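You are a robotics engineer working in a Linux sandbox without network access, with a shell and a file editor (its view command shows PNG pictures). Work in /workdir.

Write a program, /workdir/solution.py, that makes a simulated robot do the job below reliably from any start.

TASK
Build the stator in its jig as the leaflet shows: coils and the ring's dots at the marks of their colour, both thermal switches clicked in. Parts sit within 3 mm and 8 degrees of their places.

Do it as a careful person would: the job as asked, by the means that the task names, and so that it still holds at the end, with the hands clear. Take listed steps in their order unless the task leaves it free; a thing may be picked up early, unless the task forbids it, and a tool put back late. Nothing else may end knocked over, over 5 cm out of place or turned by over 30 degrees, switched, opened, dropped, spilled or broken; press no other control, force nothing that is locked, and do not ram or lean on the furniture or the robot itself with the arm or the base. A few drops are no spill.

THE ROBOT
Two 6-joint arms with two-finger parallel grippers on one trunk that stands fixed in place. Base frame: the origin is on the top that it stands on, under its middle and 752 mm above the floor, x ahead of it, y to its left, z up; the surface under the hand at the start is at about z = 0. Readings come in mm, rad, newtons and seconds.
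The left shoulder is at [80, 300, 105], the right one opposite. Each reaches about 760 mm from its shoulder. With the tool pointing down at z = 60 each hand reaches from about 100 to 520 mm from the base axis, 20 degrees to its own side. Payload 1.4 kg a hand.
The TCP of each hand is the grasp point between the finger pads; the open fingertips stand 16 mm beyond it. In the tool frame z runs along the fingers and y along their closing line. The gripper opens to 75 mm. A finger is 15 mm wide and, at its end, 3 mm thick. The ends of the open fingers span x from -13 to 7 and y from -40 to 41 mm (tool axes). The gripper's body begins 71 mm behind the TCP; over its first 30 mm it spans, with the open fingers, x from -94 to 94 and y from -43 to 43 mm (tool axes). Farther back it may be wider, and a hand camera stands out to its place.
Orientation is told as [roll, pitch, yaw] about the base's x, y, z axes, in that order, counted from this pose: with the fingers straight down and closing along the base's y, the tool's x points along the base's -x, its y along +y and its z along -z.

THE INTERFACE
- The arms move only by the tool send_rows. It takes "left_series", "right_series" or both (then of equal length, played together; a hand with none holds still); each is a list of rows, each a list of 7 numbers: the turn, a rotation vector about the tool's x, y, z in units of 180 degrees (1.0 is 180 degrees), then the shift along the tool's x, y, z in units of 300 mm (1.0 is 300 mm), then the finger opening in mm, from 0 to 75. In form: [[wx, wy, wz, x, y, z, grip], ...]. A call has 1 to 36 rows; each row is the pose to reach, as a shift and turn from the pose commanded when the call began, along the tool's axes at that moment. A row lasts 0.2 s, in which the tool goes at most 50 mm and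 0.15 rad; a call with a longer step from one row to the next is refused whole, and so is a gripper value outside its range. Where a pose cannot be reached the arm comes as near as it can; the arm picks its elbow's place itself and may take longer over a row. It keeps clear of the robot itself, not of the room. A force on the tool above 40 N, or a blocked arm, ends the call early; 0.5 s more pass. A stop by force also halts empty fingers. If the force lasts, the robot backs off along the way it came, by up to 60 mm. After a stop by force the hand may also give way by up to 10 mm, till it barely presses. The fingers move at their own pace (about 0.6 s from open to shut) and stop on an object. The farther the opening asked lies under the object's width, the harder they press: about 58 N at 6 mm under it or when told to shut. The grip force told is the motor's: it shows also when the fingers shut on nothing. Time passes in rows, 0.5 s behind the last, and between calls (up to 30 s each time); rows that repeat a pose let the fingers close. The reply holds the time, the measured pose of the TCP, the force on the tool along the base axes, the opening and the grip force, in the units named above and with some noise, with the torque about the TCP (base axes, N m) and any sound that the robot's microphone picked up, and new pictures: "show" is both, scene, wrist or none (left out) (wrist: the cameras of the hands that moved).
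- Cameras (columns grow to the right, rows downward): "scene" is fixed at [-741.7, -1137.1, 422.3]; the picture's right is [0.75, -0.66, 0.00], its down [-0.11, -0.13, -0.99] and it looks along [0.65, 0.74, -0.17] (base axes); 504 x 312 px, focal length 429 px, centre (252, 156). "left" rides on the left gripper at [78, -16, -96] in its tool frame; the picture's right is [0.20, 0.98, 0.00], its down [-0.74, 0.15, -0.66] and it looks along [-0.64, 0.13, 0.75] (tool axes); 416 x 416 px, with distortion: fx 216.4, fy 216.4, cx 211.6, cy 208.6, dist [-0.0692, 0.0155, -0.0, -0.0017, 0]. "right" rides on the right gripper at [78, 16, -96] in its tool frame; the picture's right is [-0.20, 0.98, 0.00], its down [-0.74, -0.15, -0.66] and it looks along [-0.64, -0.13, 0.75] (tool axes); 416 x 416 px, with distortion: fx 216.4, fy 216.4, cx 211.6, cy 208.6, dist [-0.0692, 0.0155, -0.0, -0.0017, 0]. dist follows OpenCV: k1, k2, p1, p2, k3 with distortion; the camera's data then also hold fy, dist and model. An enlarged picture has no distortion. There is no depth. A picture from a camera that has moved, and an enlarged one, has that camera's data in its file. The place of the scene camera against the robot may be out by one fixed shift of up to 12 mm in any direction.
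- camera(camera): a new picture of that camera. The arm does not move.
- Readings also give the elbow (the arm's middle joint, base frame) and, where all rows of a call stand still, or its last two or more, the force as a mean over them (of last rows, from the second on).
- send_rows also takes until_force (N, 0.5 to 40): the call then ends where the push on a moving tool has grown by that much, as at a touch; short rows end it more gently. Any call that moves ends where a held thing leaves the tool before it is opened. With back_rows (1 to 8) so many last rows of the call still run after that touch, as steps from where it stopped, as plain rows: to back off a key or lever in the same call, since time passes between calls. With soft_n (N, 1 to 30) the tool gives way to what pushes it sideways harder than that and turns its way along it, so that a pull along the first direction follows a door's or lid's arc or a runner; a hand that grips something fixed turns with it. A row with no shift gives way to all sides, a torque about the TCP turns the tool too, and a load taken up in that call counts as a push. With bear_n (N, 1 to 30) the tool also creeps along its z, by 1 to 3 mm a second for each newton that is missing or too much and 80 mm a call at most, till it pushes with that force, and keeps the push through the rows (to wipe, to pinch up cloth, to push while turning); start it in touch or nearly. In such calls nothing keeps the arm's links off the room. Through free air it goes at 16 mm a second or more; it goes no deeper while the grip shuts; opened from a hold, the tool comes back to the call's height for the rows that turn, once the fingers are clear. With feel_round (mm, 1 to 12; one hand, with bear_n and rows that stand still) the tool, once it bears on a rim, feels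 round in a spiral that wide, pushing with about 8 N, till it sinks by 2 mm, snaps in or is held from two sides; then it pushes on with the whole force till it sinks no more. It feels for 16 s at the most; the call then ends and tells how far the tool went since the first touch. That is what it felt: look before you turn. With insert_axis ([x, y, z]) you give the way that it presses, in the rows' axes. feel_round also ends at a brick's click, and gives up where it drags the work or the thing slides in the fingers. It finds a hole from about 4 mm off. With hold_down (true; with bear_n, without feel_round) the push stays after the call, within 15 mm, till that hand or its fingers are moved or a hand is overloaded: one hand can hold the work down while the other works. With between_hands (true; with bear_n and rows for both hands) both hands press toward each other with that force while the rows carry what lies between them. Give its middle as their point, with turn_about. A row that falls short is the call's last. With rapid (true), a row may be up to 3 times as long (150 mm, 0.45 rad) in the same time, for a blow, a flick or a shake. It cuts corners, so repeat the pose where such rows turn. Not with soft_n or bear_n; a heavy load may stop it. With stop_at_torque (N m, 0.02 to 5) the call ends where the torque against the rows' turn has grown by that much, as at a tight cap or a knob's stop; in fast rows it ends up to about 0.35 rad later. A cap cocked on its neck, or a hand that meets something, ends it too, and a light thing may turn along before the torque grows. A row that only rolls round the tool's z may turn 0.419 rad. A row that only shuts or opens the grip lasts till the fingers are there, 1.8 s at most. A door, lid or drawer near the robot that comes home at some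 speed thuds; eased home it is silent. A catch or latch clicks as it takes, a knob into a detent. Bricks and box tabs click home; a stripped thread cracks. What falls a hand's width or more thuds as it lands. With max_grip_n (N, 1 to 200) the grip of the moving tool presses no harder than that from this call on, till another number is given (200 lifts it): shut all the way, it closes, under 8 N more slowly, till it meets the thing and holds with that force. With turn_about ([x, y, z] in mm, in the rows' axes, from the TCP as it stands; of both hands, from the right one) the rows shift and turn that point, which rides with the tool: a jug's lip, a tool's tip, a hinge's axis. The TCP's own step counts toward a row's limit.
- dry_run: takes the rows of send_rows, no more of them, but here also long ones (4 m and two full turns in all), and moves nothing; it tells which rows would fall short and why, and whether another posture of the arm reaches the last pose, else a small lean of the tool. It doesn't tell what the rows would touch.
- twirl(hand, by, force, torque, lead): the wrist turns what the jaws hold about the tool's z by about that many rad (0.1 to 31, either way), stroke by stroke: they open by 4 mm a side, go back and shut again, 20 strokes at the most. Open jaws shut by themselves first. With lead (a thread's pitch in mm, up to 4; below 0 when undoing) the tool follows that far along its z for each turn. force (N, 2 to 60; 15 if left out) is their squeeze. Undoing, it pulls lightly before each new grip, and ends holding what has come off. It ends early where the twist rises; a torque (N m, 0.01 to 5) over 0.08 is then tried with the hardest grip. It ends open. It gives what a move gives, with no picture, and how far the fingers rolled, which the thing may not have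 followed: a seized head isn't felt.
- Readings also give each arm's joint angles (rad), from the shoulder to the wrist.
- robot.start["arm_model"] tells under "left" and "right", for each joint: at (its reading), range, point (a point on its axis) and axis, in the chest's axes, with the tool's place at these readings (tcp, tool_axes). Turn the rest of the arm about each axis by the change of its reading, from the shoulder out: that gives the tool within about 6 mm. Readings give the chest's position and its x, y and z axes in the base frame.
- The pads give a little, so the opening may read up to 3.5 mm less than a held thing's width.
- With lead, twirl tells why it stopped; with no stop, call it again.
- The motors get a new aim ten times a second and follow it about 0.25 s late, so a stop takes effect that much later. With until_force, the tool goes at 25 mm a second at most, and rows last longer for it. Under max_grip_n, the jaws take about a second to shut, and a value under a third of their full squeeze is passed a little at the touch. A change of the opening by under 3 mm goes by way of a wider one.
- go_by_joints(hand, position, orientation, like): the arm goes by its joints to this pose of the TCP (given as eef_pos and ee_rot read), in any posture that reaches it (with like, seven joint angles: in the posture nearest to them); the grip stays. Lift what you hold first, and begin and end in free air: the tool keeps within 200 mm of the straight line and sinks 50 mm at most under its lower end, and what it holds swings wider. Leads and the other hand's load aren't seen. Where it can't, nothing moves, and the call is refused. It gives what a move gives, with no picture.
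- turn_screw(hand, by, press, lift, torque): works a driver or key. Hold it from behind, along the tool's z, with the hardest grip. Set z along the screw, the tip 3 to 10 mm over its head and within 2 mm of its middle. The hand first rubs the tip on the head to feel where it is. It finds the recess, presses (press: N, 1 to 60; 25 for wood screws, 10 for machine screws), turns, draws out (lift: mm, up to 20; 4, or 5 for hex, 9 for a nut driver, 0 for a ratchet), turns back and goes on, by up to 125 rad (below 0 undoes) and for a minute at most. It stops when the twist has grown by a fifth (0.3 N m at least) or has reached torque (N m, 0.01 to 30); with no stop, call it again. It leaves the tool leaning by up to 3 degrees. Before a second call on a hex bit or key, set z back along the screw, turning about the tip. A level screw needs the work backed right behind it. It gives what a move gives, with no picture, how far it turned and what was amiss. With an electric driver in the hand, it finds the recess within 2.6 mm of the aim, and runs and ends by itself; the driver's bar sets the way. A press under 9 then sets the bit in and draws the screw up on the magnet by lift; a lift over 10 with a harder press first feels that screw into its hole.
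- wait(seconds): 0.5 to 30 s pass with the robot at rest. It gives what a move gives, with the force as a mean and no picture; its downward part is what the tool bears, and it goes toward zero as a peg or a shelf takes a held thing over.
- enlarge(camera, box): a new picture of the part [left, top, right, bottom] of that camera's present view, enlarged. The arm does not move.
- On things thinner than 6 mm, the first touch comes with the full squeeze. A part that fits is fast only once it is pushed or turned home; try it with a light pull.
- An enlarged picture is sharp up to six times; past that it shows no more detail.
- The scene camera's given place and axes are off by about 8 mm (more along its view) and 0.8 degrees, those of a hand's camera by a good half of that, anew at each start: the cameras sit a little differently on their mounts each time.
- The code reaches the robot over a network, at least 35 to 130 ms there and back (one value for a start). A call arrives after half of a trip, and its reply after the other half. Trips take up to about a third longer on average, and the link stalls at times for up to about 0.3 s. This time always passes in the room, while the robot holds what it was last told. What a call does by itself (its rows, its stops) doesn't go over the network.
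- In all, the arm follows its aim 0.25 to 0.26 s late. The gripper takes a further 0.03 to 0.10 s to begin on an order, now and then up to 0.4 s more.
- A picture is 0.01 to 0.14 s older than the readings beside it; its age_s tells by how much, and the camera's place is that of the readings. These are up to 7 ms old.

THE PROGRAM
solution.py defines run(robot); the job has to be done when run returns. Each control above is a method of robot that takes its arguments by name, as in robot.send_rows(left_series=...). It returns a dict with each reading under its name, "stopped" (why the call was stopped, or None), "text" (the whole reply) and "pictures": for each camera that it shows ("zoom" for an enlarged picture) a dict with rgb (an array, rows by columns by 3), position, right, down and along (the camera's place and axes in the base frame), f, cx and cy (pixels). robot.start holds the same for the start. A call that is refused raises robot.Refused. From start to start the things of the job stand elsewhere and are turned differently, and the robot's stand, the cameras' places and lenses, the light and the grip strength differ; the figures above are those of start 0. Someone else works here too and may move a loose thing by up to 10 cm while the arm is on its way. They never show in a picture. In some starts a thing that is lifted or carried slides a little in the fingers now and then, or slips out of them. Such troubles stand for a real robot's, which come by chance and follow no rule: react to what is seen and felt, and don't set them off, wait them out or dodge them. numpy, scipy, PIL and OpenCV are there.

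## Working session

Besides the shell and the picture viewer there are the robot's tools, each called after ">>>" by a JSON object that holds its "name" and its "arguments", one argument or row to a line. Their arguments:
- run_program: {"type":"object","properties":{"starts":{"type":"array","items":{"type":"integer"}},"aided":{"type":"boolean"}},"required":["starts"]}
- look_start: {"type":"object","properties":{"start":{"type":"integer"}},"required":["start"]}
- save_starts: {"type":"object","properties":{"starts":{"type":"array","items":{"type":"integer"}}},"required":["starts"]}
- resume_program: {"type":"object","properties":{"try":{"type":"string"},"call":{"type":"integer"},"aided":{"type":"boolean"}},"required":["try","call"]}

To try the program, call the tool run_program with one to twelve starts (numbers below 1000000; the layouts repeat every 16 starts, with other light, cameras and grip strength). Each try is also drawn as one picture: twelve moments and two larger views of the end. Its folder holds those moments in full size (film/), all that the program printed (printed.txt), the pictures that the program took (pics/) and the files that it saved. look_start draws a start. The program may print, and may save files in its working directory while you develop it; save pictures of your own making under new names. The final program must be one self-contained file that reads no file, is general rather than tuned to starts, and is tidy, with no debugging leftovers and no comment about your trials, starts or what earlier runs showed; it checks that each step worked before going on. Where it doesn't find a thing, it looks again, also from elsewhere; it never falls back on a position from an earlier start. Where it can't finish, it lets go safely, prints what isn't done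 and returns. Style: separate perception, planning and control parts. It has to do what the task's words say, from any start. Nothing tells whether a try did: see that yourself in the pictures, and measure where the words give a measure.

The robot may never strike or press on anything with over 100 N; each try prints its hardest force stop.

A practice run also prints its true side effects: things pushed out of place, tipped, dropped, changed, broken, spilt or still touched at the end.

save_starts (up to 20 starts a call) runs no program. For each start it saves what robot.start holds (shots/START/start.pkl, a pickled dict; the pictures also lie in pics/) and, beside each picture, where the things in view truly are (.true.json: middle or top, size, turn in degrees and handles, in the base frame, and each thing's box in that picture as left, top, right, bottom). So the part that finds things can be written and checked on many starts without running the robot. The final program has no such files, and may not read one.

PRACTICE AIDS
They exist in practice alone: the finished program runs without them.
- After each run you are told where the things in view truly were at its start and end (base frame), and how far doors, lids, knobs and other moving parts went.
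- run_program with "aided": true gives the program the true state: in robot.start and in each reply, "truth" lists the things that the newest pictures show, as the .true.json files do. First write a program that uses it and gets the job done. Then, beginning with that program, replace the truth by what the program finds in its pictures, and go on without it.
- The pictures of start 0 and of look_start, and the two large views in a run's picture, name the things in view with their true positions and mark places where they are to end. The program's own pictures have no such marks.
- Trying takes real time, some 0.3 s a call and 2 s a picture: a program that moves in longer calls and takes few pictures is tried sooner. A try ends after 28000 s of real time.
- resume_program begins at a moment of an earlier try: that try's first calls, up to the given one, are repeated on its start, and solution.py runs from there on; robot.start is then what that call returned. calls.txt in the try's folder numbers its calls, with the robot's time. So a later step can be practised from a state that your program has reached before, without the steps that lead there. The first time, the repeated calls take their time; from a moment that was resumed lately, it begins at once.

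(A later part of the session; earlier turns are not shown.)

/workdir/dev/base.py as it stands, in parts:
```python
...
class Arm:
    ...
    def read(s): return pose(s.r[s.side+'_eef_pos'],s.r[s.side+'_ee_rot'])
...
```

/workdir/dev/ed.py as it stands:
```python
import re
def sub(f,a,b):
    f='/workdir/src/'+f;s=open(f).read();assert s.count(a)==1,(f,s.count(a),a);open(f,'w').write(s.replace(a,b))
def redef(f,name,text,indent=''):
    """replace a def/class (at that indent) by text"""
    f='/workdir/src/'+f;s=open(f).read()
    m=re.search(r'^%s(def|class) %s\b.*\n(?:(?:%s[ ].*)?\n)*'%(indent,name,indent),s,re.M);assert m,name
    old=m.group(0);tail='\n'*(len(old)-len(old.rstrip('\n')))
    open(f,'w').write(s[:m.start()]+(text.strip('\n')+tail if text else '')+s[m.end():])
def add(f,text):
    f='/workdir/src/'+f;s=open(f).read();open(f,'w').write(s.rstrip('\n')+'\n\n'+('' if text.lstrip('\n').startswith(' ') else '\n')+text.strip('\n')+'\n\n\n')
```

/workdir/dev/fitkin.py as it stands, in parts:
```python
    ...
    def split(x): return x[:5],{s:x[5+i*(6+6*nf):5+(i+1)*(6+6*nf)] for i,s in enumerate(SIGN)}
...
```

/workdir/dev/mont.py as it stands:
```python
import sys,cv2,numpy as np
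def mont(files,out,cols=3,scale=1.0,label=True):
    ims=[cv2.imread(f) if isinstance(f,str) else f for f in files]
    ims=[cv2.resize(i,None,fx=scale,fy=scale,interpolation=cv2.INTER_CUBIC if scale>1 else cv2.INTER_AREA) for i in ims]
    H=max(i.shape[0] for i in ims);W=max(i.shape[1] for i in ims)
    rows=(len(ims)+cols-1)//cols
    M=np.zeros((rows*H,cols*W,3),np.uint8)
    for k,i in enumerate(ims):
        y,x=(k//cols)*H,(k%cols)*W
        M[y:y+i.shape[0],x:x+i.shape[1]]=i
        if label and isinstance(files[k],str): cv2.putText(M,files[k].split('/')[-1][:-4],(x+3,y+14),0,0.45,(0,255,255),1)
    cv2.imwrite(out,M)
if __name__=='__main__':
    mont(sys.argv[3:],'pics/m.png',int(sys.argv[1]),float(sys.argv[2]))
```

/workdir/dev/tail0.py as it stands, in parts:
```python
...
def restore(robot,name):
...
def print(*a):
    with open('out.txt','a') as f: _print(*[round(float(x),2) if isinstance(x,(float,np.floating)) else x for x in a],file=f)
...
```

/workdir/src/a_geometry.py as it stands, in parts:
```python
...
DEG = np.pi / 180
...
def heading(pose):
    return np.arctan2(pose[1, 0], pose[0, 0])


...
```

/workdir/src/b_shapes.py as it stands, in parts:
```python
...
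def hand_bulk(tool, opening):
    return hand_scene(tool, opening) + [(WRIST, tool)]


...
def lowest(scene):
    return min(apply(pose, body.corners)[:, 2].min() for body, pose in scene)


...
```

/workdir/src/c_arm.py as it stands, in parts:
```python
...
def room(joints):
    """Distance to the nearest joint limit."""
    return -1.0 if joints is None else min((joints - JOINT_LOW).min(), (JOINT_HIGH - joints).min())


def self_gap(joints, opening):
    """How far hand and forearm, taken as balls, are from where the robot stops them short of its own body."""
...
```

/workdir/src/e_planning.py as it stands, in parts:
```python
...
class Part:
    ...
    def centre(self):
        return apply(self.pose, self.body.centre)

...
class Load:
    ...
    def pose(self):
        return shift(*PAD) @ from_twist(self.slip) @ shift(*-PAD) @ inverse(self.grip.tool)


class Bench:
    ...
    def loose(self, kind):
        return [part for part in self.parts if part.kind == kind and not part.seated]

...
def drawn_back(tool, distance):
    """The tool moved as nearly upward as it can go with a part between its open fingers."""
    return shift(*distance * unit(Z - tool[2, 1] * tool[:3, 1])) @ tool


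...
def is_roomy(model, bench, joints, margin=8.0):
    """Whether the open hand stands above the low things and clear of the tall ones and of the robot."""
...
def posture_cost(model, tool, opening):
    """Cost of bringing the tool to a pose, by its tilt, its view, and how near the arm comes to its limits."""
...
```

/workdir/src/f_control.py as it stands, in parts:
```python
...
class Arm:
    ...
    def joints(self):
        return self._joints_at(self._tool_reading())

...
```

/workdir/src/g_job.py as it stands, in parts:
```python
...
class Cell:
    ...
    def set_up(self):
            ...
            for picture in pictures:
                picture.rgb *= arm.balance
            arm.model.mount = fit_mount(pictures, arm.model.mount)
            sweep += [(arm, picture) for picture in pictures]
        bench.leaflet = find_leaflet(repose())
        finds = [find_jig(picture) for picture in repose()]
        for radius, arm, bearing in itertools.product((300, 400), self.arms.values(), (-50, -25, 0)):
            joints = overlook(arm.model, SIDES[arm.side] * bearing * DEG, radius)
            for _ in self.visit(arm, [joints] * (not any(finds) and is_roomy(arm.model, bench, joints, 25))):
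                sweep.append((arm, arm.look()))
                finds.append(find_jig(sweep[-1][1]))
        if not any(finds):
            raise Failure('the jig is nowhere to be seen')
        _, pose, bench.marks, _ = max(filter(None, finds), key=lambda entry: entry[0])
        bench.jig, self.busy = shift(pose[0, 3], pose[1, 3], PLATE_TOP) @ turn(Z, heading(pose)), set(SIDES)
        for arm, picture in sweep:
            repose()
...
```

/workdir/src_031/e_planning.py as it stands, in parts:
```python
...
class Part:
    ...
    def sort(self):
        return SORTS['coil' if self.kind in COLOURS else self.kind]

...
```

```bash
cd /workdir; cat > dev/do.py <<'E'
exec(open('/workdir/dev/ed.py').read())
sub('g_job.py',"[joints] * (not any(finds) and is_roomy(arm.model, bench, joints, 25))","[joints] if not any(finds) and is_roomy(arm.model, bench, joints, 25) else []")
E
python3 dev/do.py; grep -E "^(==|#|TEXT| examine|red|blue|wedge:|switch:)" runs/039_start4/out.txt | cut -c1-150 | grep -v "^#"; grep -vE "world|guide" runs/039_start13/out.txt | grep -B4 -A6 "not where" | cut -c1-200;  cat > dev/t.py <<'E'
exec(open('/workdir/dev/sl.py').read())
c=restore(None,'/workdir/runs/039_start10/state267.pkl');b=c.bench;M=c.models
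c0=restore(None,sorted(glob.glob('/workdir/runs/039_start10/state1*.pkl'))[0]);p=[q for q in c0.bench.loose('blue') if q.centre[0]<180][0];print(p.centre,heading(p.pose)/DEG)
for side,m in M.items():
  for k,g in enumerate(p.sort.grips):
    t=p.pose@g.tool;js=[m.joints(x) for x in (t,drawn_back(t,30))]
    if js[0] is not None and room(js[0])>-0.05 and -t[2,2]>0.3:
        sg=[round(self_gap(j,g.width+10),1) for j in js if j is not None]
        if sg[0]>-15: print(side,k,g.width,t[:3,2],np.array([room(j) for j in js]),np.array(sg),round(lowest(hand_bulk(t,g.width+10))),js[0],round(posture_cost(m,t,g.width+10),1))
E
python3 dev/t.py
```

```text
red [ 99.81 -17.1   30.  ] [101.41 -35.97  -0.92] 123 0.8
blue [-116.08   58.38   30.  ] [-98.94  31.66   0.96] -170 0.86
red [ 10.77 105.82  30.  ] [ 16.   114.41  -0.9 ] -44 0.65
blue [-24.66 260.49  30.  ] [-27.24 262.66  -4.04] 152 0.66
== yoke left 0.45 True 0 [170.24 114.27  13.61] [ 0.  0. -1.] 11 114
== red left 0.95 True 0 [ 99.06 -32.45  30.58] [-0.  0. -1.] 12 240
== red right 1.36 True 0 [ 18.98 111.25  30.59] [-0.18 -0.01 -0.98] 12 268
== yellow left 0.85 True 0 [158.34 382.1   31.63] [-0.    0.01 -1.  ] 12 298
== yellow left 1.41 True 0 [  64.   -101.32   30.81] [-0.17  0.   -0.98] 12 327
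== blue left 5.7 False 0 [-30.31 264.79  27.52] [-0.01 -0.02 -1.  ] 18 354
== blue right 1.05 True 0 [180.   80.   31.5] [ 0.  0. -1.] 12 373
== blue left 13.68 False 0 [-103.02   30.95   32.47] [-0.82 -0.   -0.57] 18 406
== blue left 1.49 True 0 [320.  140.   31.5] [ 0.  0. -1.] 12 426
== wedge right 1.94 True 0 [443.23 -93.29  31.56] [-0.17 -0.01 -0.98] 4.6 450
== wedge right 2.07 True 0 [ 468.74 -118.69   31.84] [-0.17 -0.01 -0.98] 4.6 478
== wedge right 2.68 True 0 [ 494.25 -144.1    32.13] [-0.17 -0.01 -0.98] 4.6 505
== wedge right 3.0 True 0 [ 519.75 -169.5    32.41] [-0.34 -0.01 -0.94] 4.6 536
== wedge right 3.43 True 0 [ 545.26 -194.9    32.69] [-0.34 -0.01 -0.94] 4.6 564
== wedge right 4.94 True 0 [ 570.77 -220.3    32.98] [-0.5  -0.01 -0.87] 4.6 605
== ring right 0.61 True 0 [ 349.5  -209.84   11.65] [-0. -0. -1.] 14.8 644
== switch right 0.76 True 0 [ 416.27 -296.82    6.37] [ 0.    0.01 -1.  ] 7.9 667
TEXT 684 ['heard: snap'] ['heard']
== switch right 1.23 True 0 [ 457.59 -216.15   11.96] [-0. -0. -1.] 7.9 690
TEXT 718 ['heard: snap'] ['heard']
# 182 done red 59 267
== red left 1.05 True 0 [214.62 178.1   25.5 ] [ 0.02 -0.02 -1.  ] 12 182
 inspect 0.04 [-3.48  6.49  0.05  0.07 -0.02 -2.81]
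 again 0.0 [ 32.05 -10.59  -1.61  -1.94  -1.79 112.86]
red: it is not where it was
 examine red [377.79 299.11  30.  ] 0.7 (array([352.24, 293.72,  31.6 ]), array([0., 0., 1.]), np.float64(92.11860119814177)) 191
== red left 0.7 True 0 [352.24 293.72  31.6 ] [-0.  0. -1.] 12 191
 inspect 0.76 [ 0.56  0.29  1.03  0.03 -0.33  0.16]
 inspect 0.77 [-0.48  0.26  0.1  -0.15  0.02  0.29]
 inspect 0.77 [-0.19 -1.73 -0.31  0.12  0.06 -0.62]
 at grip [ 0.21 -1.2  -0.26  0.1  -0.04  0.27]
[138.3  358.98  30.79] -61.845891728262295
left 15 12 [ 0.16 -0.3  -0.94] [0.24 0.1 ] [-14.6  -3.7] 48 [-1.37 -0.33  2.46  1.3   1.38  0.58] inf
left 17 12 [ 0.23 -0.44 -0.87] [0.22 0.08] [-13.4  -2.2] 47 [-1.46 -0.15  2.43  1.32  1.32  0.46] inf
left 26 18 [-0.31 -0.16 -0.94] [0.23 0.09] [-7.2  1.1] 48 [-0.57 -0.1   2.3   1.31  1.63 -0.16] inf
left 28 18 [-0.44 -0.24 -0.86] [0.17 0.04] [0.3 5.4] 47 [-0.56  0.08  2.24  1.37  1.63 -0.14] inf
left 30 18 [-0.57 -0.31 -0.76] [ 0.1  -0.02] [6.2 8.5] 42 [-0.55  0.25  2.17  1.43  1.64 -0.13] inf
left 55 12 [-0.36  0.67 -0.64] [0.21 0.06] [-14.9 -15.1] 23 [ 0.51  0.13  2.49  1.32  2.02 -0.48] inf
left 56 12 [-0.39  0.72 -0.57] [0.2  0.06] [-12.6 -15.3] 14 [ 0.53  0.23  2.47  1.33  2.04 -0.43] inf
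left 57 12 [-0.41  0.76 -0.5 ] [0.2  0.05] [-10.  -15.2] 5 [ 0.54  0.33  2.46  1.34  2.06 -0.38] inf
left 83 18 [-0.63 -0.34 -0.7 ] [ 0.06 -0.05] [11.8 12.3] 32 [-0.55  0.36  2.12  1.47  1.64 -0.12] inf
left 84 18 [-0.68 -0.36 -0.64] [ 0.03 -0.08] [13.6 13. ] 23 [-0.55  0.44  2.09  1.51  1.65 -0.12] inf
left 85 18 [-0.72 -0.39 -0.57] [-0.   -0.11] [15.  13.6] 13 [-0.55  0.52  2.06  1.54  1.65 -0.11] inf
left 86 18 [-0.77 -0.41 -0.5 ] [-0.04 -0.14] [16.  13.8] 4 [-0.54  0.6   2.04  1.57  1.65 -0.11] inf
left 115 26.4 [-0.77 -0.41 -0.5 ] [ 0.06 -0.04] [20.4 15.9] -26 [-0.53  0.69  2.05  1.47  1.64 -0.1 ] inf
left 116 26.4 [-0.83 -0.44 -0.34] [-0.02 -0.1 ] [22.6 17.1] -43 [-0.53  0.85  1.99  1.55  1.64 -0.09] inf
right 21 12 [-0.41  0.76 -0.5 ] [ 0.61 -1.  ] [-13.5] 25 [ 1.33  1.11  0.64  0.46  0.96 -0.39] inf
right 61 12 [-0.41  0.76 -0.5 ] [ 0.64 -1.  ] [-13.] 25 [ 1.33  1.09  0.67  0.44  0.96 -0.4 ] inf
right 62 12 [-0.43  0.8  -0.42] [0.86 0.76] [-11.2  -9. ] 11 [ 1.32  1.02  0.9   0.2   0.92 -0.34] inf
right 63 12 [-0.44  0.83 -0.34] [0.85 0.84] [-9.4 -7.1] -2 [ 1.3   0.98  1.05 -0.01  0.88 -0.28] inf
```

```bash
cd /workdir && head -24 runs/039_start13/out.txt | cut -c1-160; grep -E "^== red" runs/039_start13/out.txt; grep -E "^(==|#)" runs/039_start4/out.txt | head -4;  grep -vE "world|guide" runs/039_start4/out.txt | awk '/^== yoke/{f=1} /^== red/{f=0} f' | cut -c1-140 | head -150 | tail -130
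```

```text
jig [315.4   40.87   8.  ] 90.45 llllllllllllrrrrrrrrr [488.13 117.19   0.  ]
ring [ 167.32 -122.95   14.  ] [ 158.63 -104.1    -0.56] 47 0.55
switch [ 479.6  -345.79   12.  ] [ 473.21 -344.51   -1.39] 104 0.75
rack [ 374.87 -225.43   15.  ] [ 385.84 -217.81   -0.52] 0 0.65
rack [ 385.84 -217.81   15.  ] [ 385.41 -217.69   -0.7 ] 1 0.94
switch [ 121.54 -254.11   12.  ] [ 120.43 -253.63   -5.61] 5 0.92
red [204.81 152.95  30.  ] [218.83 180.37  -5.92] -158 0.68
red [235.05 210.92  30.  ] [217.31 169.35  -0.45] -159 0.84
yellow [ 66.62 180.74  30.  ] [ 67.2  140.08   0.21] 180 0.64
yellow [259.76 396.41  30.  ] [248.7  384.17  -0.33] 108 0.91
blue [262.5  515.01  30.  ] [251.28 490.72  -0.29] -43 0.75
blue [295.66 306.37  30.  ] [281.68 302.85   0.69] -10 0.84
yoke [361.16 178.35  15.  ] [355.03 185.06   1.22] 8 0.66
# 100 survey set() 34 127
== yoke left 0.41 True 0 [355.03 185.09  15.22] [ 0. -0. -1.] 11 100
 inspect 0.71 [-0.21  0.71 -0.84  0.1  -0.12 -0.06]
 inspect 0.74 [-0.58 -0.49 -0.    0.02  0.03 -0.04]
 inspect 0.76 [ 0.03  0.35  0.23 -0.01 -0.02  0.05]
 at grip [-0.49  0.62  0.77 -0.23  0.25 -0.23]
 hold 0.93 [-0.42  0.01  0.85 -0.05  0.32 -0.01] width 10.8
   world 1.0 [-1.17 -1.05  1.87 -0.09  0.16  0.25]
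  offset True [ 3.37 -1.27 55.61] [-0.26 -1.05 -0.13] [1.2, 0.9, -6.2]
 hold 0.95 [-0.41  0.05  0.85 -0.03  0.35 -0.02] width 10.8
   world 1.0 [-1.4  -0.23  1.26 -0.05  0.15  0.16]
== red right 10.2 False 0 [213.44 167.74  31.05] [-0.71  0.   -0.71] 18 134
== red left 0.57 True 0 [320.  200.   31.5] [ 0.  0. -1.] 12 154
== red left 1.05 True 0 [214.62 178.1   25.5 ] [ 0.02 -0.02 -1.  ] 12 182
== red left 0.7 True 0 [352.24 293.72  31.6 ] [-0.  0. -1.] 12 191
# 114 survey set() 47 149
== yoke left 0.45 True 0 [170.24 114.27  13.61] [ 0.  0. -1.] 11 114
# 240 done yoke 67 379
== red left 0.95 True 0 [ 99.06 -32.45  30.58] [-0.  0. -1.] 12 240
== yoke left 0.45 True 0 [170.24 114.27  13.61] [ 0.  0. -1.] 11 114
 inspect 0.81 [ 0.21 -1.23  0.08 -0.1   0.03 -0.1 ]
 inspect 0.82 [ 0.38  0.37  0.21 -0.01  0.02  0.17]
 inspect 0.8 [-0.85 -0.45  0.03  0.04 -0.07 -0.25]
 at grip [-0.5   0.24 -0.5   0.07 -0.09  0.09]
 hold 0.98 [-0.69  0.15 -0.39 -0.01 -0.08  0.08] width 10.9
  offset True [ 1.56  0.58 56.41] [ 0.4   0.15 -0.1 ] [0.1, -0.4, -5.5]
 hold 0.92 [-0.65  0.12 -0.39  0.02 -0.06  0.09] width 10.9
  offset True [-0.11  1.38 16.91] [ 0.7   0.25 -0.02] [0.6, 0.1, -6.3]
  offset False [-1.34 -2.79  9.4 ] [-0.27 -0.04  0.12] [0.7, -0.9, -3.4]
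  offset True [-0.82 -2.7   9.52] [-0.31  0.16  0.03] [0.7, -0.9, -3.4]
  offset False [-1.1  -3.06  9.65] [-0.25 -0.02  0.04] [-1.2, -0.8, -2.4]
  offset False [-0.97 -3.    9.65] [-0.25 -0.02  0.03] [-1.6, 3.5, -5.2]
  offset False [-0.77  0.45  9.63] [-0.   -0.64  0.35] [-0.7, 1.1, -3.8]
  offset False [ 0.38 -0.51  9.57] [ 0.05 -0.53  0.08] [0.9, -0.1, -0.7]
  offset False [-0.01  0.23  9.74] [ 0.14 -0.6   0.22] [-0.3, -0.5, -2.7]
  offset False [1.37 0.57 9.75] [ 0.22 -0.85  0.28] [-2.8, 5.2, -4.3]
  offset False [ 8.38  6.9  10.71] [ 1.79 -2.03  0.21] [-1.1, 1.1, -5.9]
  offset False [ 8.38  6.9  10.71] [ 1.79 -2.03  0.21] [-1.1, 1.1, -5.9]
  offset False [3.98 5.02 7.77] [ 2.06 -1.04 -0.  ] [-0.3, 0.9, -0.8]
  offset True [4.3  5.74 7.96] [ 2.04 -0.91  0.17] [-0.3, 0.9, -0.8]
  offset False [3.05 5.82 8.51] [ 2.18 -1.11  0.26] [0.8, -0.5, -1.8]
  offset False [3.   4.56 8.24] [ 1.98 -0.98  0.38] [0.6, 0.3, -2.3]
  offset False [2.66 4.44 8.31] [ 1.93 -0.95  0.37] [0.4, -0.6, -1.7]
  offset False [2.51 4.05 8.39] [ 1.78 -0.87  0.37] [0.5, -0.7, -1.6]
  offset False [0.76 4.43 8.36] [ 1.58 -0.75  0.63] [1.3, -1.0, -0.9]
  offset False [2.22 2.95 8.3 ] [ 1.64 -0.65  0.34] [1.0, -1.4, -0.8]
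  offset False [0.7  2.86 8.52] [ 1.42 -0.78  0.7 ] [1.9, -1.5, -1.0]
  offset False [-1.78  1.12  8.6 ] [ 1.12 -0.28  0.68] [0.1, -1.2, -0.1]
  offset False [-1.98  0.81  8.19] [ 1.19 -0.38  0.78] [0.1, -1.6, -0.3]
  offset False [-1.44 -0.19  8.31] [ 1.09 -0.32  0.61] [0.5, -0.4, -0.8]
  offset False [-1.44 -0.19  8.31] [ 1.09 -0.32  0.61] [0.5, -0.4, -0.8]
  offset False [3.27 5.63 7.96] [ 2.06 -1.12  0.15] [-1.0, 2.2, -0.3]
  offset False [3.27 5.63 7.96] [ 2.06 -1.12  0.15] [-1.0, 2.2, -0.3]
  offset True [ 1.04 -1.17 52.4 ] [ 0.25  0.43 -0.1 ] [0.2, 1.2, -6.7]
 hold 0.89 [-0.71  0.11 -0.39 -0.   -0.2   0.12] width 10.9
  offset True [-0.88  1.55 15.6 ] [0.75 0.31 0.13] [-0.5, 0.3, -6.0]
  offset False [-3.2  -1.8   9.98] [-0.25 -0.14  0.33] [-0.4, -0.7, -2.7]
  offset True [-1.42 -2.97  9.73] [-0.33  0.12  0.11] [-0.4, -0.7, -2.7]
  offset False [-1.59 -2.95  9.76] [-0.17 -0.07  0.08] [-1.3, 0.6, -1.1]
  offset False [-1.69 -2.44  9.86] [-0.16 -0.07  0.1 ] [-0.6, 0.6, -1.2]
  offset False [ 0.1  -0.    9.64] [-0.02 -0.76  0.07] [-1.0, 2.1, -3.6]
  offset False [0.23 0.01 9.81] [ 0.08 -0.82  0.04] [0.2, 0.3, -2.4]
  offset False [ 1.13 -0.57  9.84] [ 0.13 -0.85 -0.17] [0.2, -0.1, -2.5]
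  offset False [ 3.5  -1.01  9.85] [ 0.35 -0.92 -0.59] [-0.2, 0.6, -1.1]
  offset False [2.46 0.29 9.95] [ 0.37 -1.08 -0.13] [-0.8, 2.2, -2.8]
  offset False [ 1.61  1.21 10.01] [ 0.33 -1.12  0.08] [-2.3, 4.2, -3.7]
  offset False [ 1.96  0.9  10.07] [ 0.27 -0.97  0.07] [-2.5, 2.2, -2.2]
  offset False [ 2.32  0.76 10.25] [ 0.34 -1.08 -0.08] [-1.4, 1.6, -0.7]
  offset False [ 2.32  0.76 10.25] [ 0.34 -1.08 -0.08] [-1.4, 1.6, -0.7]
  offset False [1.31 6.06 7.65] [ 1.77 -1.07  0.33] [-1.9, 2.2, -1.4]
  offset True [2.95 5.31 8.15] [ 1.78 -0.82  0.15] [-1.9, 2.2, -1.4]
  offset False [4.15 3.36 8.82] [ 1.93 -1.13  0.09] [0.8, -1.4, 0.0]
  offset False [1.75 4.25 8.54] [ 1.76 -1.22  0.44] [-0.4, 0.6, -2.4]
  offset False [1.87 3.64 8.32] [ 1.71 -1.07  0.26] [0.3, 0.9, -1.7]
  offset False [2.54 2.99 8.09] [ 1.64 -1.09  0.15] [-0.7, 1.4, -2.9]
  offset False [2.15 2.74 8.06] [ 1.52 -0.95  0.17] [0.6, 1.2, -1.6]
  offset False [1.89 2.66 8.03] [ 1.47 -0.93  0.09] [0.4, -1.6, -1.3]
  offset False [1.19 2.18 8.18] [ 1.34 -0.92  0.25] [0.5, -0.5, -1.6]
  offset False [1.89 1.09 8.23] [ 1.29 -0.89  0.11] [0.9, -2.0, 0.0]
  offset False [0.68 0.54 7.99] [ 1.09 -0.77  0.25] [1.6, -2.1, -1.0]
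  offset False [ 0.75 -0.07  8.13] [ 0.97 -0.76  0.2 ] [1.5, -1.3, -1.3]
  offset False [ 0.75 -0.07  8.13] [ 0.97 -0.76  0.2 ] [1.5, -1.3, -1.3]
  offset False [3.17 5.18 8.52] [ 1.86 -1.17  0.21] [-0.6, 1.0, 0.7]
  offset False [3.17 5.18 8.52] [ 1.86 -1.17  0.21] [-0.6, 1.0, 0.7]
  offset True [-1.47  1.52 51.85] [0.23 0.3  0.4 ] [-0.6, 0.9, -6.7]
 hold 0.88 [-0.82  0.12 -0.17 -0.04 -0.24  0.1 ] width 10.9
  offset True [-0.6   0.67 13.64] [0.55 0.15 0.08] [-0.4, 0.2, -5.9]
  offset False [-1.01 -2.53  9.73] [-0.3  -0.08  0.13] [1.5, -0.2, -2.6]
  offset True [-0.57 -2.58  9.47] [-0.36  0.08  0.09] [1.5, -0.2, -2.6]
  offset False [-0.8  -2.38  9.69] [-0.27 -0.11  0.09] [-0.4, 0.7, -0.9]
  offset False [-1.57 -1.76  9.93] [-0.23 -0.14  0.3 ] [-0.2, 3.0, -3.7]
  offset False [-0.58  0.24  9.88] [ 0.01 -0.41  0.43] [-1.1, 1.6, -1.8]
  offset False [ 0.03 -0.12  9.91] [ 0.05 -0.43  0.35] [-1.4, 0.4, -2.2]
  offset False [ 0.91 -0.42 10.07] [ 0.03 -0.45  0.31] [-0.5, 1.6, -0.8]
  offset False [ 2.01  0.35 10.05] [ 0.29 -0.67 -0.02] [-1.5, 0.2, -1.5]
  offset False [1.67 0.89 9.93] [ 0.27 -0.67  0.22] [-0.3, 1.9, -1.2]
  offset False [ 1.47  1.19 10.04] [ 0.27 -0.67  0.28] [-1.4, 0.1, -1.2]
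  offset False [ 1.56  1.32 10.07] [ 0.32 -0.7   0.27] [-2.6, 0.0, -0.4]
  offset False [1.54 1.41 9.97] [ 0.32 -0.7   0.27] [-2.5, 3.0, -1.9]
  offset False [1.54 1.41 9.97] [ 0.32 -0.7   0.27] [-2.5, 3.0, -1.9]
  offset False [2.93 4.42 8.1 ] [ 1.74 -0.96  0.08] [-0.9, 1.7, -0.8]
  offset True [3.88 4.34 8.13] [ 1.76 -0.69  0.02] [-0.9, 1.7, -0.8]
  offset False [3.79 3.77 8.79] [ 1.82 -0.85 -0.08] [-0.1, -1.5, -1.5]
  offset False [3.01 3.51 8.64] [ 1.7  -0.83  0.09] [0.0, -1.3, -1.0]
  offset False [3.3  2.29 8.43] [ 1.62 -0.72  0.01] [0.7, 0.7, -1.0]
  offset False [2.56 2.66 8.15] [ 1.62 -0.72  0.11] [1.1, -1.2, -1.4]
  offset False [2.72 2.03 8.06] [ 1.52 -0.66  0.09] [0.3, -0.4, -0.5]
  offset False [2.52 1.69 7.95] [ 1.62 -0.71  0.06] [0.7, -0.2, -1.1]
  offset False [0.88 2.46 7.86] [ 1.48 -0.63  0.27] [0.7, -1.3, -0.5]
  offset False [0.87 0.77 8.3 ] [ 1.39 -0.45  0.06] [0.6, 0.0, -0.5]
  offset False [-0.97  0.64  8.25] [ 1.15 -0.18  0.28] [0.3, -2.3, -1.2]
  offset False [-0.76 -1.03  8.55] [ 0.97 -0.13  0.21] [1.6, -1.7, -0.3]
  offset False [-0.76 -1.03  8.55] [ 0.97 -0.13  0.21] [1.6, -1.7, -0.3]
  offset False [4.14 4.95 8.1 ] [ 2.11 -1.15  0.01] [-1.7, 2.9, -1.5]
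  offset False [4.14 4.95 8.1 ] [ 2.11 -1.15  0.01] [-1.7, 2.9, -1.5]
  offset True [ 1.05  1.85 51.62] [0.38 0.08 0.15] [0.3, -2.2, -5.5]
 hold 0.89 [-0.8   0.08 -0.08 -0.02 -0.36  0.11] width 10.9
  offset True [-2.64  2.06 16.48] [0.7  0.14 0.41] [0.2, 0.3, -6.2]
  offset True [ 0.35 -0.13 14.32] [ 0.51  0.34 -0.05] [0.1, 1.5, -7.1]
  offset False [-0.3  -4.39  9.32] [-0.41  0.06  0.04] [0.3, -0.1, -2.8]
  offset True [-0.02 -3.68  9.52] [-0.45  0.18 -0.01] [0.3, -0.1, -2.8]
  offset False [ 0.03 -4.09  9.32] [-0.45 -0.1   0.03] [-0.4, 1.0, -2.4]
  offset False [-0.33 -3.76  9.15] [-0.52 -0.18  0.23] [-0.1, 1.3, -1.3]
  offset False [-0.03 -3.45  9.29] [-0.45 -0.26  0.2 ] [-0.6, 0.9, -2.7]
  offset False [ 0.89 -2.01  9.4 ] [-0.15 -0.5   0.14] [-1.0, 2.0, -2.7]
  offset False [ 0.87 -1.77  9.4 ] [-0.15 -0.51  0.13] [-1.0, 0.6, -1.1]
  offset False [-0.6   1.05  7.03] [ 0.   -0.14  0.42] [-0.6, 0.1, -4.0]
  offset False [-0.6   1.05  7.03] [ 0.   -0.14  0.42] [-0.6, 0.1, -4.0]
  offset False [-0.19 -0.92 -0.09] [0.23 0.03 0.09] [-0.2, 0.2, -1.7]
 seated 0.92 [-0.1  -0.6  -0.39  0.06  0.21  0.07] [1.01 0.85]
# 240 done yoke 67 379
```

```bash
cd /workdir && cat > dev/stat.py <<'E'
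import sys,glob,re,collections
S=collections.defaultdict(list)
for run in sorted(sum([glob.glob('/workdir/runs/'+a+'*') for a in sys.argv[1:]],[])):
    try: txt=open(run+'/out.txt').read()
    except OSError: continue
    for blk in txt.split('\n== ')[1:]:
        h=blk.split('\n')[0].split();kind='coil' if h[0] in('red','yellow','blue') else h[0]
        if h[3]!='True' or '  offset' not in blk: continue
        att=blk.count('\n hold')-1;off=blk.count('  offset');t=blk.count('\n seated')
        S[kind].append('%d%s%s'%(off,'*'*(att-1),'t'*(t-1)))
for k,v in S.items(): print(k,' '.join(v))
E
python3 dev/stat.py 030 031 037 039; for r in 037_start1 037_start2 037_start3 037_start9 039_start10 039_start13; do echo $r; grep -vE "world|guide" runs/$r/out.txt | awk '/^== yoke/{f=1} /^== red/{f=0} f' | grep -E "offset|seated" | cut -c1-62 | head -24; done
```

```text
yoke 6 10 13 24 10 5 5 6 8 11 9 10 16 100***
coil 3 144****** 139****** 138****** 147****** 144****** 137***** 11 9 6 12 12 6 11 12 7 9 11 10 10 11 6 8 7 8 6 7 6 8 12 6 6 7 8 11 10 6 9 11 6 7 10 9 14 11 6 11 6 6 64*** 11 6 10 6 6 7 11 8 10 12 6 9 6 9 6 13 7 10 8 10 11 9 7 12 6
wedge 9 9 8 9 9 9 8 9 26* 8 8 8 8 8 10 8 10 21 8 8t 9 8 30* 8 9 8 8 8 10 7 8 8 8 8 8 12 9 8 9 8 48** 9 8 8 8 9 19 8 13 8 8 10 8 9 9 11 8 23* 21*
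ring 5 6 11 7 5 10 5
switch 11 7 9 7 9 5 12tt 12tt 12tt 12tt 6 5 11
037_start1
  offset True [ 1.09  0.03 56.59] [-0.38 -0.38 -0.02] [-0.7, 1
  offset True [ 0.4  -1.91 17.12] [-0.58 -0.57 -0.09] [-0.5, -
  offset True [-0.09 -0.01 12.67] [-0.28  0.12  0.25] [-0.9, 1
  offset False [-0.24  2.49  8.64] [0.13 0.02 0.31] [0.1, -0.4
  offset False [-0.24  2.49  8.64] [0.13 0.02 0.31] [0.1, -0.4
  offset False [-0.6   0.61 -0.34] [ 0.04 -0.15  0.07] [1.2, -
 seated 0.92 [-0.14  0.53 -0.43 -0.13  0.24  0.18] [0.81 0.9 ]
037_start2
  offset True [ 2.43 -0.08 53.78] [-0.17 -0.4  -0.01] [0.4, -0
  offset True [ 0.27 -1.03 17.35] [-0.16 -0.66  0.2 ] [1.1, -0
  offset False [-0.89  1.94  9.16] [0.26 0.01 0.27] [-0.5, 0.0
  offset True [-0.96  0.36  9.63] [0.3  0.04 0.16] [-0.5, 0.0,
  offset False [ 1.68 -0.4   8.73] [ 0.42 -0.19  0.01] [-0.7, 
  offset False [ 1.19 -0.21  2.97] [ 0.55  0.07 -0.03] [-0.5, 
  offset False [ 1.19 -0.21  2.97] [ 0.55  0.07 -0.03] [-0.5, 
  offset False [-0.3   0.17 -0.13] [-0.06 -0.22  0.01] [0.6, -
 seated 0.92 [-0.3   0.7  -0.22  0.01  0.15  0.24] [0.81 0.89]
037_start3
  offset True [ 2.12 -1.77 56.03] [-0.25 -0.75 -0.01] [0.8, -1
  offset True [-0.29 -0.08 16.83] [-0.53 -0.59  0.18] [2.2, -0
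  offset False [0.17 2.61 9.08] [ 0.43 -0.27  0.2 ] [-1.2, 0.4
  offset True [0.35 2.74 9.38] [ 0.43 -0.41  0.17] [-1.2, 0.4,
  offset False [0.14 2.78 9.28] [ 0.43 -0.37  0.16] [0.1, 0.5,
  offset False [0.26 2.72 9.32] [ 0.38 -0.4   0.22] [-0.1, 0.6
  offset False [0.51 2.59 9.1 ] [ 0.54 -0.44  0.36] [0.2, 1.3,
  offset False [0.37 2.37 9.09] [ 0.51 -0.39  0.38] [-2.3, 1.7
  offset False [-0.72 -0.61  6.88] [-0.3   0.06  0.41] [1.0, 1
  offset False [-0.72 -0.61  6.88] [-0.3   0.06  0.41] [1.0, 1
  offset False [-0.3   0.23  0.13] [-0.11 -0.36  0.04] [-0.3, 
 seated 0.89 [-0.04  0.35 -0.21 -0.01  0.12  0.2 ] [0.87 0.89]
037_start9
  offset True [-0.65 -1.47 57.14] [-0.23 -0.01 -0.31] [-0.7, 0
  offset True [-0.25  0.   10.55] [-0.23  0.46 -0.11] [-2.0, 2
  offset False [0.48 0.71 9.39] [ 0.28  0.18 -0.14] [-1.4, -0.
  offset True [0.76 1.47 9.79] [ 0.27  0.25 -0.1 ] [-1.4, -0.8
  offset False [0.17 0.33 9.54] [ 0.34  0.32 -0.35] [0.4, 0.4,
  offset False [0.19 0.04 9.63] [ 0.34  0.31 -0.26] [2.0, -1.5
  offset False [-1.19 -0.29  5.06] [ 0.3   1.16 -0.3 ] [1.4, -
  offset False [-1.19 -0.29  5.06] [ 0.3   1.16 -0.3 ] [1.4, -
  offset False [ 0.01 -0.14  0.05] [-0.08  0.29 -0.1 ] [2.4, -
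 seated 0.95 [-0.03  0.53 -0.29 -0.01  0.2  -0.01] [1.03 0.93]
039_start10
  offset True [-0.41 -0.12 53.95] [-0.04  0.21 -0.05] [0.9, -0
  offset True [ 0.67 -1.03 16.99] [ 0.02 -0.24 -0.  ] [-1.9, 1
  offset False [-1.17  1.11  9.46] [0.59 0.14 0.07] [0.4, 0.2,
  offset True [-1.61  1.09  9.5 ] [0.61 0.47 0.02] [0.4, 0.2, 
  offset False [-1.26  1.13  9.45] [ 0.59  0.39 -0.05] [1.3, -
  offset False [-1.27  0.28  9.44] [ 0.59  0.39 -0.1 ] [0.3, 0
  offset False [-1.02  0.31  9.74] [0.49 0.34 0.07] [-0.2, -0.
  offset False [ 1.25 -1.09  6.24] [ 0.35 -0.14  0.12] [-1.8, 
  offset False [ 1.25 -1.09  6.24] [ 0.35 -0.14  0.12] [-1.8, 
  offset False [-0.35 -0.74  0.15] [ 0.18  0.19 -0.01] [-0.2, 
 seated 0.94 [ 0.11  0.37 -0.31 -0.03  0.22  0.14] [0.79 0.91]
039_start13
  offset True [ 3.37 -1.27 55.61] [-0.26 -1.05 -0.13] [1.2, 0.
  offset True [ 0.78 -0.85 18.02] [-0.29 -1.13  0.13] [-0.1, 0
  offset False [-0.65  3.89 10.24] [ 0.59 -0.28  0.23] [0.3, 1
  offset True [-1.05  2.18 10.19] [ 0.65 -0.52  0.12] [0.3, 1.
  offset False [0.42 2.3  9.34] [ 0.58 -0.55  0.15] [-1.0, 0.9
  offset False [0.6  2.79 9.14] [ 0.58 -0.54  0.34] [-2.0, 1.2
  offset False [1.76 1.49 9.28] [ 0.57 -0.86  0.31] [0.0, 0.9,
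  offset False [1.88 1.89 9.11] [ 0.64 -0.86  0.33] [-0.6, 1.8
  offset False [2.81 0.87 8.98] [ 0.64 -1.19  0.14] [-0.8, 1.5
  offset False [2.59 0.26 8.93] [ 0.69 -1.16 -0.03] [0.2, 3.2,
  offset False [2.79 0.53 8.88] [ 0.61 -1.14 -0.01] [-2.4, 3.3
  offset False [3.04 0.38 9.27] [ 0.62 -1.14 -0.01] [0.4, 1.6,
  offset False [3.07 0.4  9.4 ] [ 0.59 -1.22 -0.01] [-0.6, 1.3
  offset False [3.12 0.33 9.3 ] [ 0.6  -1.22 -0.01] [-0.2, 3.5
  offset False [3.12 0.33 9.3 ] [ 0.6  -1.22 -0.01] [-0.2, 3.5
  offset False [-0.12  1.76  0.38] [-0.13 -0.51  0.32] [0.1, -
 seated 0.93 [-0.3   0.81 -0.19  0.04  0.07  0.27] [0.98 0.91]
```

```bash
cd /workdir && cat > dev/t.py <<'E'
import glob
for run in sorted(glob.glob('/workdir/runs/03[79]*')):
    txt=open(run+'/out.txt').read()
    for blk in txt.split('\n== ')[1:]:
        if blk.count('\n hold')>2 and not blk.startswith('yoke'):
            print(run,blk.split('\n')[0]);L=[l[:66] for l in blk.split('\n') if l.startswith((' hold','  offset',' seated'))]
            print('\n'.join(L[:20 if blk.startswith('wedge') else 40]))
E
python3 dev/t.py
```

```text
/workdir/runs/037_start3 yellow left 1.71 True 0 [269.33 305.39  31.6 ] [ 0. -0. -1.] 18 211
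 hold 0.69 [-2.55  0.03  1.77 -0.19  0.2  -0.07] width 17.4
  offset True [-0.21  0.11 67.54] [ 0.15  0.06 -0.11] [-0.5, -0.3,
 hold 0.61 [-0.34 -0.18  2.95 -0.71 -4.26 -0.01] width 17.4
  offset True [-2.05 -1.11 30.97] [-1.66 -0.04  0.17] [-0.1, 0.2, 
  offset False [-3.44  1.57 25.16] [-1.46  0.11  0.13] [0.5, 0.0, 
  offset False [-3.44  1.57 25.16] [-1.46  0.11  0.13] [0.5, 0.0, 
  offset False [-3.37  1.58 24.14] [ 0.24  2.03 -0.35] [-0.1, 0.0,
  offset True [-2.76  0.84 24.94] [ 0.35  1.93 -0.15] [-0.1, 0.0, 
  offset False [-2.37  1.21 24.62] [ 0.2   1.99 -0.22] [0.7, -0.7,
  offset False [-1.86  0.16 24.69] [ 0.08  1.81 -0.18] [-0.5, 2.5,
  offset False [-1.5   0.01 24.75] [ 0.14  1.64 -0.12] [1.2, -0.9,
  offset False [ 1.6  -0.29 24.7 ] [-0.19  1.19 -0.34] [0.8, -2.0,
  offset False [ 1.43 -1.6  25.04] [-0.08  1.13 -0.07] [0.3, -1.0,
  offset False [ 1.93 -0.61 24.96] [-0.08  1.02 -0.13] [0.7, -0.8,
  offset False [ 1.89 -1.36 25.12] [-0.19  0.9  -0.08] [3.1, -4.3,
  offset False [ 1.98 -1.47 24.84] [-0.08  1.13 -0.08] [0.4, -0.1,
  offset False [ 2.88 -1.13 24.53] [-0.19  0.86  0.01] [1.9, -0.2,
  offset False [ 3.   -1.37 24.53] [-0.19  0.86  0.09] [1.5, -1.8,
  offset False [ 3.   -1.37 24.53] [-0.19  0.86  0.09] [1.5, -1.8,
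  offset False [-2.27  0.02 24.72] [ 0.18  1.77 -0.31] [-0.4, -0.1
  offset False [-2.27  0.02 24.72] [ 0.18  1.77 -0.31] [-0.4, -0.1
  offset True [-0.74  1.04 69.49] [1.07 1.99 0.24] [-1.6, 0.5, -1.
 hold 0.62 [-1.46 -0.17  4.3  -0.67 -2.51 -0.38] width 17.4
  offset True [-0.7   2.16 29.5 ] [ 2.32 -0.4  -0.22] [-0.2, 0.4, 
  offset False [-2.62  3.4  25.23] [ 2.43 -0.23 -0.19] [-0.1, 0.2,
  offset False [-2.62  3.4  25.23] [ 2.43 -0.23 -0.19] [-0.1, 0.2,
  offset False [-2.86  0.12 22.95] [ 0.22  1.54 -0.17] [-0.5, 0.4,
  offset True [-2.91 -0.58 23.62] [0.36 1.46 0.02] [-0.5, 0.4, 3.1
  offset False [-2.59  0.78 23.77] [0.34 1.41 0.06] [1.3, -2.1, 5.
  offset False [-1.71  0.99 23.31] [0.34 1.3  0.18] [0.7, -0.7, 4.
  offset False [-1.11  0.02 23.39] [0.29 1.13 0.14] [0.5, -0.6, 3.
  offset False [-0.07  0.54 23.48] [ 0.29  1.12 -0.02] [0.5, 1.0, 
  offset False [ 2.26 -0.42 23.77] [0.29 0.62 0.17] [0.2, 0.7, 2.6
  offset False [ 2.24 -0.66 23.66] [0.35 0.62 0.31] [0.8, 0.4, 3.3
  offset False [ 2.62 -0.15 23.79] [0.35 0.51 0.31] [1.6, -0.3, 4.
  offset False [ 2.72  0.25 23.59] [0.34 0.51 0.31] [3.5, -1.8, 4.
  offset False [ 2.8   0.28 23.59] [0.34 0.51 0.31] [2.9, -2.3, 4.
  offset False [ 3.    0.29 23.47] [0.46 0.52 0.43] [2.0, -1.0, 3.
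  offset False [ 3.    0.29 23.47] [0.46 0.52 0.43] [2.0, -1.0, 3.
  offset False [-1.27 -1.55 23.66] [0.04 1.42 0.04] [-1.8, 1.6, 4.
/workdir/runs/037_start3 wedge right 2.58 True 0 [ 392.02 -213.98   32.54] [-0.17 -0.   -0.98] 4.6 479
 hold 0.98 [-1.23 -0.18 -4.52 -0.62  2.63  0.25] width 3.3
  offset True [ 0.69  0.94 69.55] [ 0.12 -0.1  -0.14] [-0.5, -0.4,
 hold 0.87 [-4.39 -0.53 -6.76 -0.88  7.6   0.78] width 3.3
  offset True [-0.19 -0.41 61.51] [ 0.23  0.07 -0.15] [-0.2, -0.9,
  offset False [-6.64  0.41 52.92] [ 0.42  1.47 -0.29] [0.5, -0.1,
  offset False [-6.64  0.41 52.92] [ 0.42  1.47 -0.29] [0.5, -0.1,
  offset False [-2.28  1.06 38.2 ] [-0.24  0.49 -0.01] [0.5, -0.9,
  offset False [-3.76 -2.18 23.8 ] [-0.11  0.35 -0.29] [-1.0, -1.0
  offset False [-2.94 -0.09 16.74] [-0.33 -0.21  0.02] [-1.0, -1.3
  offset True [-2.25  0.09 16.59] [-0.1  -0.12  0.22] [-1.0, -1.3,
  offset False [-2.79 -1.55 16.38] [-0.22 -0.07 -0.  ] [0.2, -0.3,
  offset False [-2.34 -0.46 16.08] [-0.28 -0.18  0.26] [-0.6, -0.9
  offset False [-2.4  -1.46 15.78] [-0.29 -0.07  0.12] [-0.2, -1.0
  offset False [-2.48 -2.34 15.5 ] [-0.23 -0.24 -0.08] [0.3, -0.8,
  offset False [-2.04 -1.14 15.58] [-0.23 -0.23  0.17] [-0.4, -1.3
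  offset False [-2.07 -1.47 15.3 ] [-0.4  -0.28  0.41] [0.1, -0.5,
  offset False [-1.88 -2.06 15.15] [-0.23 -0.23  0.12] [-0.2, -0.5
  offset False [-1.8  -1.9  14.75] [-0.34 -0.21  0.24] [-1.6, -1.7
  offset False [-1.8  -1.9  14.75] [-0.34 -0.21  0.24] [-1.6, -1.7
  offset False [-1.88 -1.33 12.94] [-0.5  -0.6  -0.14] [-0.5, -0.9
/workdir/runs/039_start4 wedge right 3.43 True 0 [ 545.26 -194.9    32.69] [-0.34 -0.01 -0.94] 4.6 564
 hold 0.98 [ 0.58 -0.13 -2.74 -0.05 -0.8  -0.19] width 3.6
  offset True [-0.42 -1.84 70.23] [-0.03 -0.11  0.18] [-0.7, -0.6,
 hold 1.0 [-2.7  -0.22 -8.22 -0.64  6.31  0.33] width 3.6
  offset True [ 1.07 -0.34 61.76] [ 0.11 -0.05 -0.03] [0.2, 0.9, 0
  offset False [-9.33  0.39 51.46] [-0.25  2.25  0.31] [0.1, -0.2,
  offset False [-9.33  0.39 51.46] [-0.25  2.25  0.31] [0.1, -0.2,
  offset False [-0.87  0.5  37.92] [ 0.14 -0.05 -0.1 ] [-1.5, -0.5
  offset False [ 0.8   0.16 37.16] [-0.01 -1.15  0.12] [-1.4, -1.6
  offset True [ 1.23 -0.58 37.79] [ 0.09 -1.22  0.02] [-1.4, -1.6,
  offset False [ 0.38  0.15 37.81] [ 0.24 -1.03  0.17] [0.3, 1.2, 
  offset False [-0.23  0.94 37.49] [ 0.35 -0.92  0.17] [-0.1, -0.4
  offset False [-0.98  2.11 37.49] [ 0.34 -1.03  0.32] [2.0, 2.1, 
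  offset False [-1.45  1.65 37.28] [ 0.6  -0.87  0.21] [0.4, -0.4,
  offset False [-2.37  1.78 37.04] [ 0.6  -0.64  0.26] [0.6, 0.3, 
  offset False [-2.37  1.78 37.04] [ 0.6  -0.64  0.26] [0.6, 0.3, 
  offset False [ 1.35  0.86 37.34] [ 0.42 -1.61  0.3 ] [-3.3, -2.8
  offset False [ 1.35  0.86 37.34] [ 0.42 -1.61  0.3 ] [-3.3, -2.8
  offset True [-0.16 -0.87 68.2 ] [ 0.19 -0.16 -0.26] [-0.2, 0.2, 
 hold 0.99 [-0.71 -0.18 -4.79 -0.18  1.83  0.08] width 3.6
  offset True [ 0.64  1.67 61.98] [ 0.16 -0.13  0.17] [-1.1, 0.5, 
/workdir/runs/039_start4 wedge right 4.94 True 0 [ 570.77 -220.3    32.98] [-0.5  -0.01 -0.87] 4.6 605
 hold 0.98 [ 2.19 -0.09 -1.93 -0.28 -1.03 -0.36] width 3.3
  offset True [-0.32 -0.8  69.11] [ 0.06  0.17 -0.24] [0.7, 0.2, -
 hold 0.92 [ 1.59 -0.33  0.29 -0.26 -1.04 -0.65] width 3.3
  offset True [-0.96 -0.83 61.4 ] [-0.04  0.18 -0.12] [-0.1, 1.2, 
  offset False [-3.88  3.83 54.22] [ 0.94  0.86 -0.01] [0.0, 0.0, 
  offset False [-3.88  3.83 54.22] [ 0.94  0.86 -0.01] [0.0, 0.0, 
  offset False [ 0.32 -2.06 44.37] [-0.4  -0.44 -0.3 ] [0.7, 0.9, 
  offset True [-0.83 -3.6  44.68] [-0.53 -0.42 -0.35] [0.7, 0.9, 2
  offset False [-1.6  -2.33 43.9 ] [-0.27 -0.3  -0.4 ] [0.3, -0.4,
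  offset False [-1.35 -0.52 43.9 ] [-0.12 -0.3  -0.2 ] [1.5, 0.5, 
  offset False [-2.93  3.58 40.42] [ 0.91  0.05 -0.57] [1.0, -0.1,
  offset False [-2.93  3.58 40.42] [ 0.91  0.05 -0.57] [1.0, -0.1,
  offset False [-0.19 -0.4  35.02] [-0.34 -0.62 -0.19] [1.0, 0.7, 
  offset False [-0.19 -0.4  35.02] [-0.34 -0.62 -0.19] [1.0, 0.7, 
  offset True [ 0.66 -0.53 70.11] [-0.25 -0.12  0.28] [-0.9, -0.4,
 hold 0.87 [ 3.17  0.16 -3.4   0.08 -1.77 -0.37] width 3.3
  offset True [-0.49 -0.32 61.32] [-0.16  0.18 -0.21] [0.9, 0.8, -
  offset False [-2.46  3.86 54.4 ] [0.78 0.86 0.01] [1.0, 0.2, -0.
  offset False [-2.46  3.86 54.4 ] [0.78 0.86 0.01] [1.0, 0.2, -0.
  offset False [-1.    0.66 40.96] [ 0.06 -0.02 -0.26] [0.1, -0.2,
```

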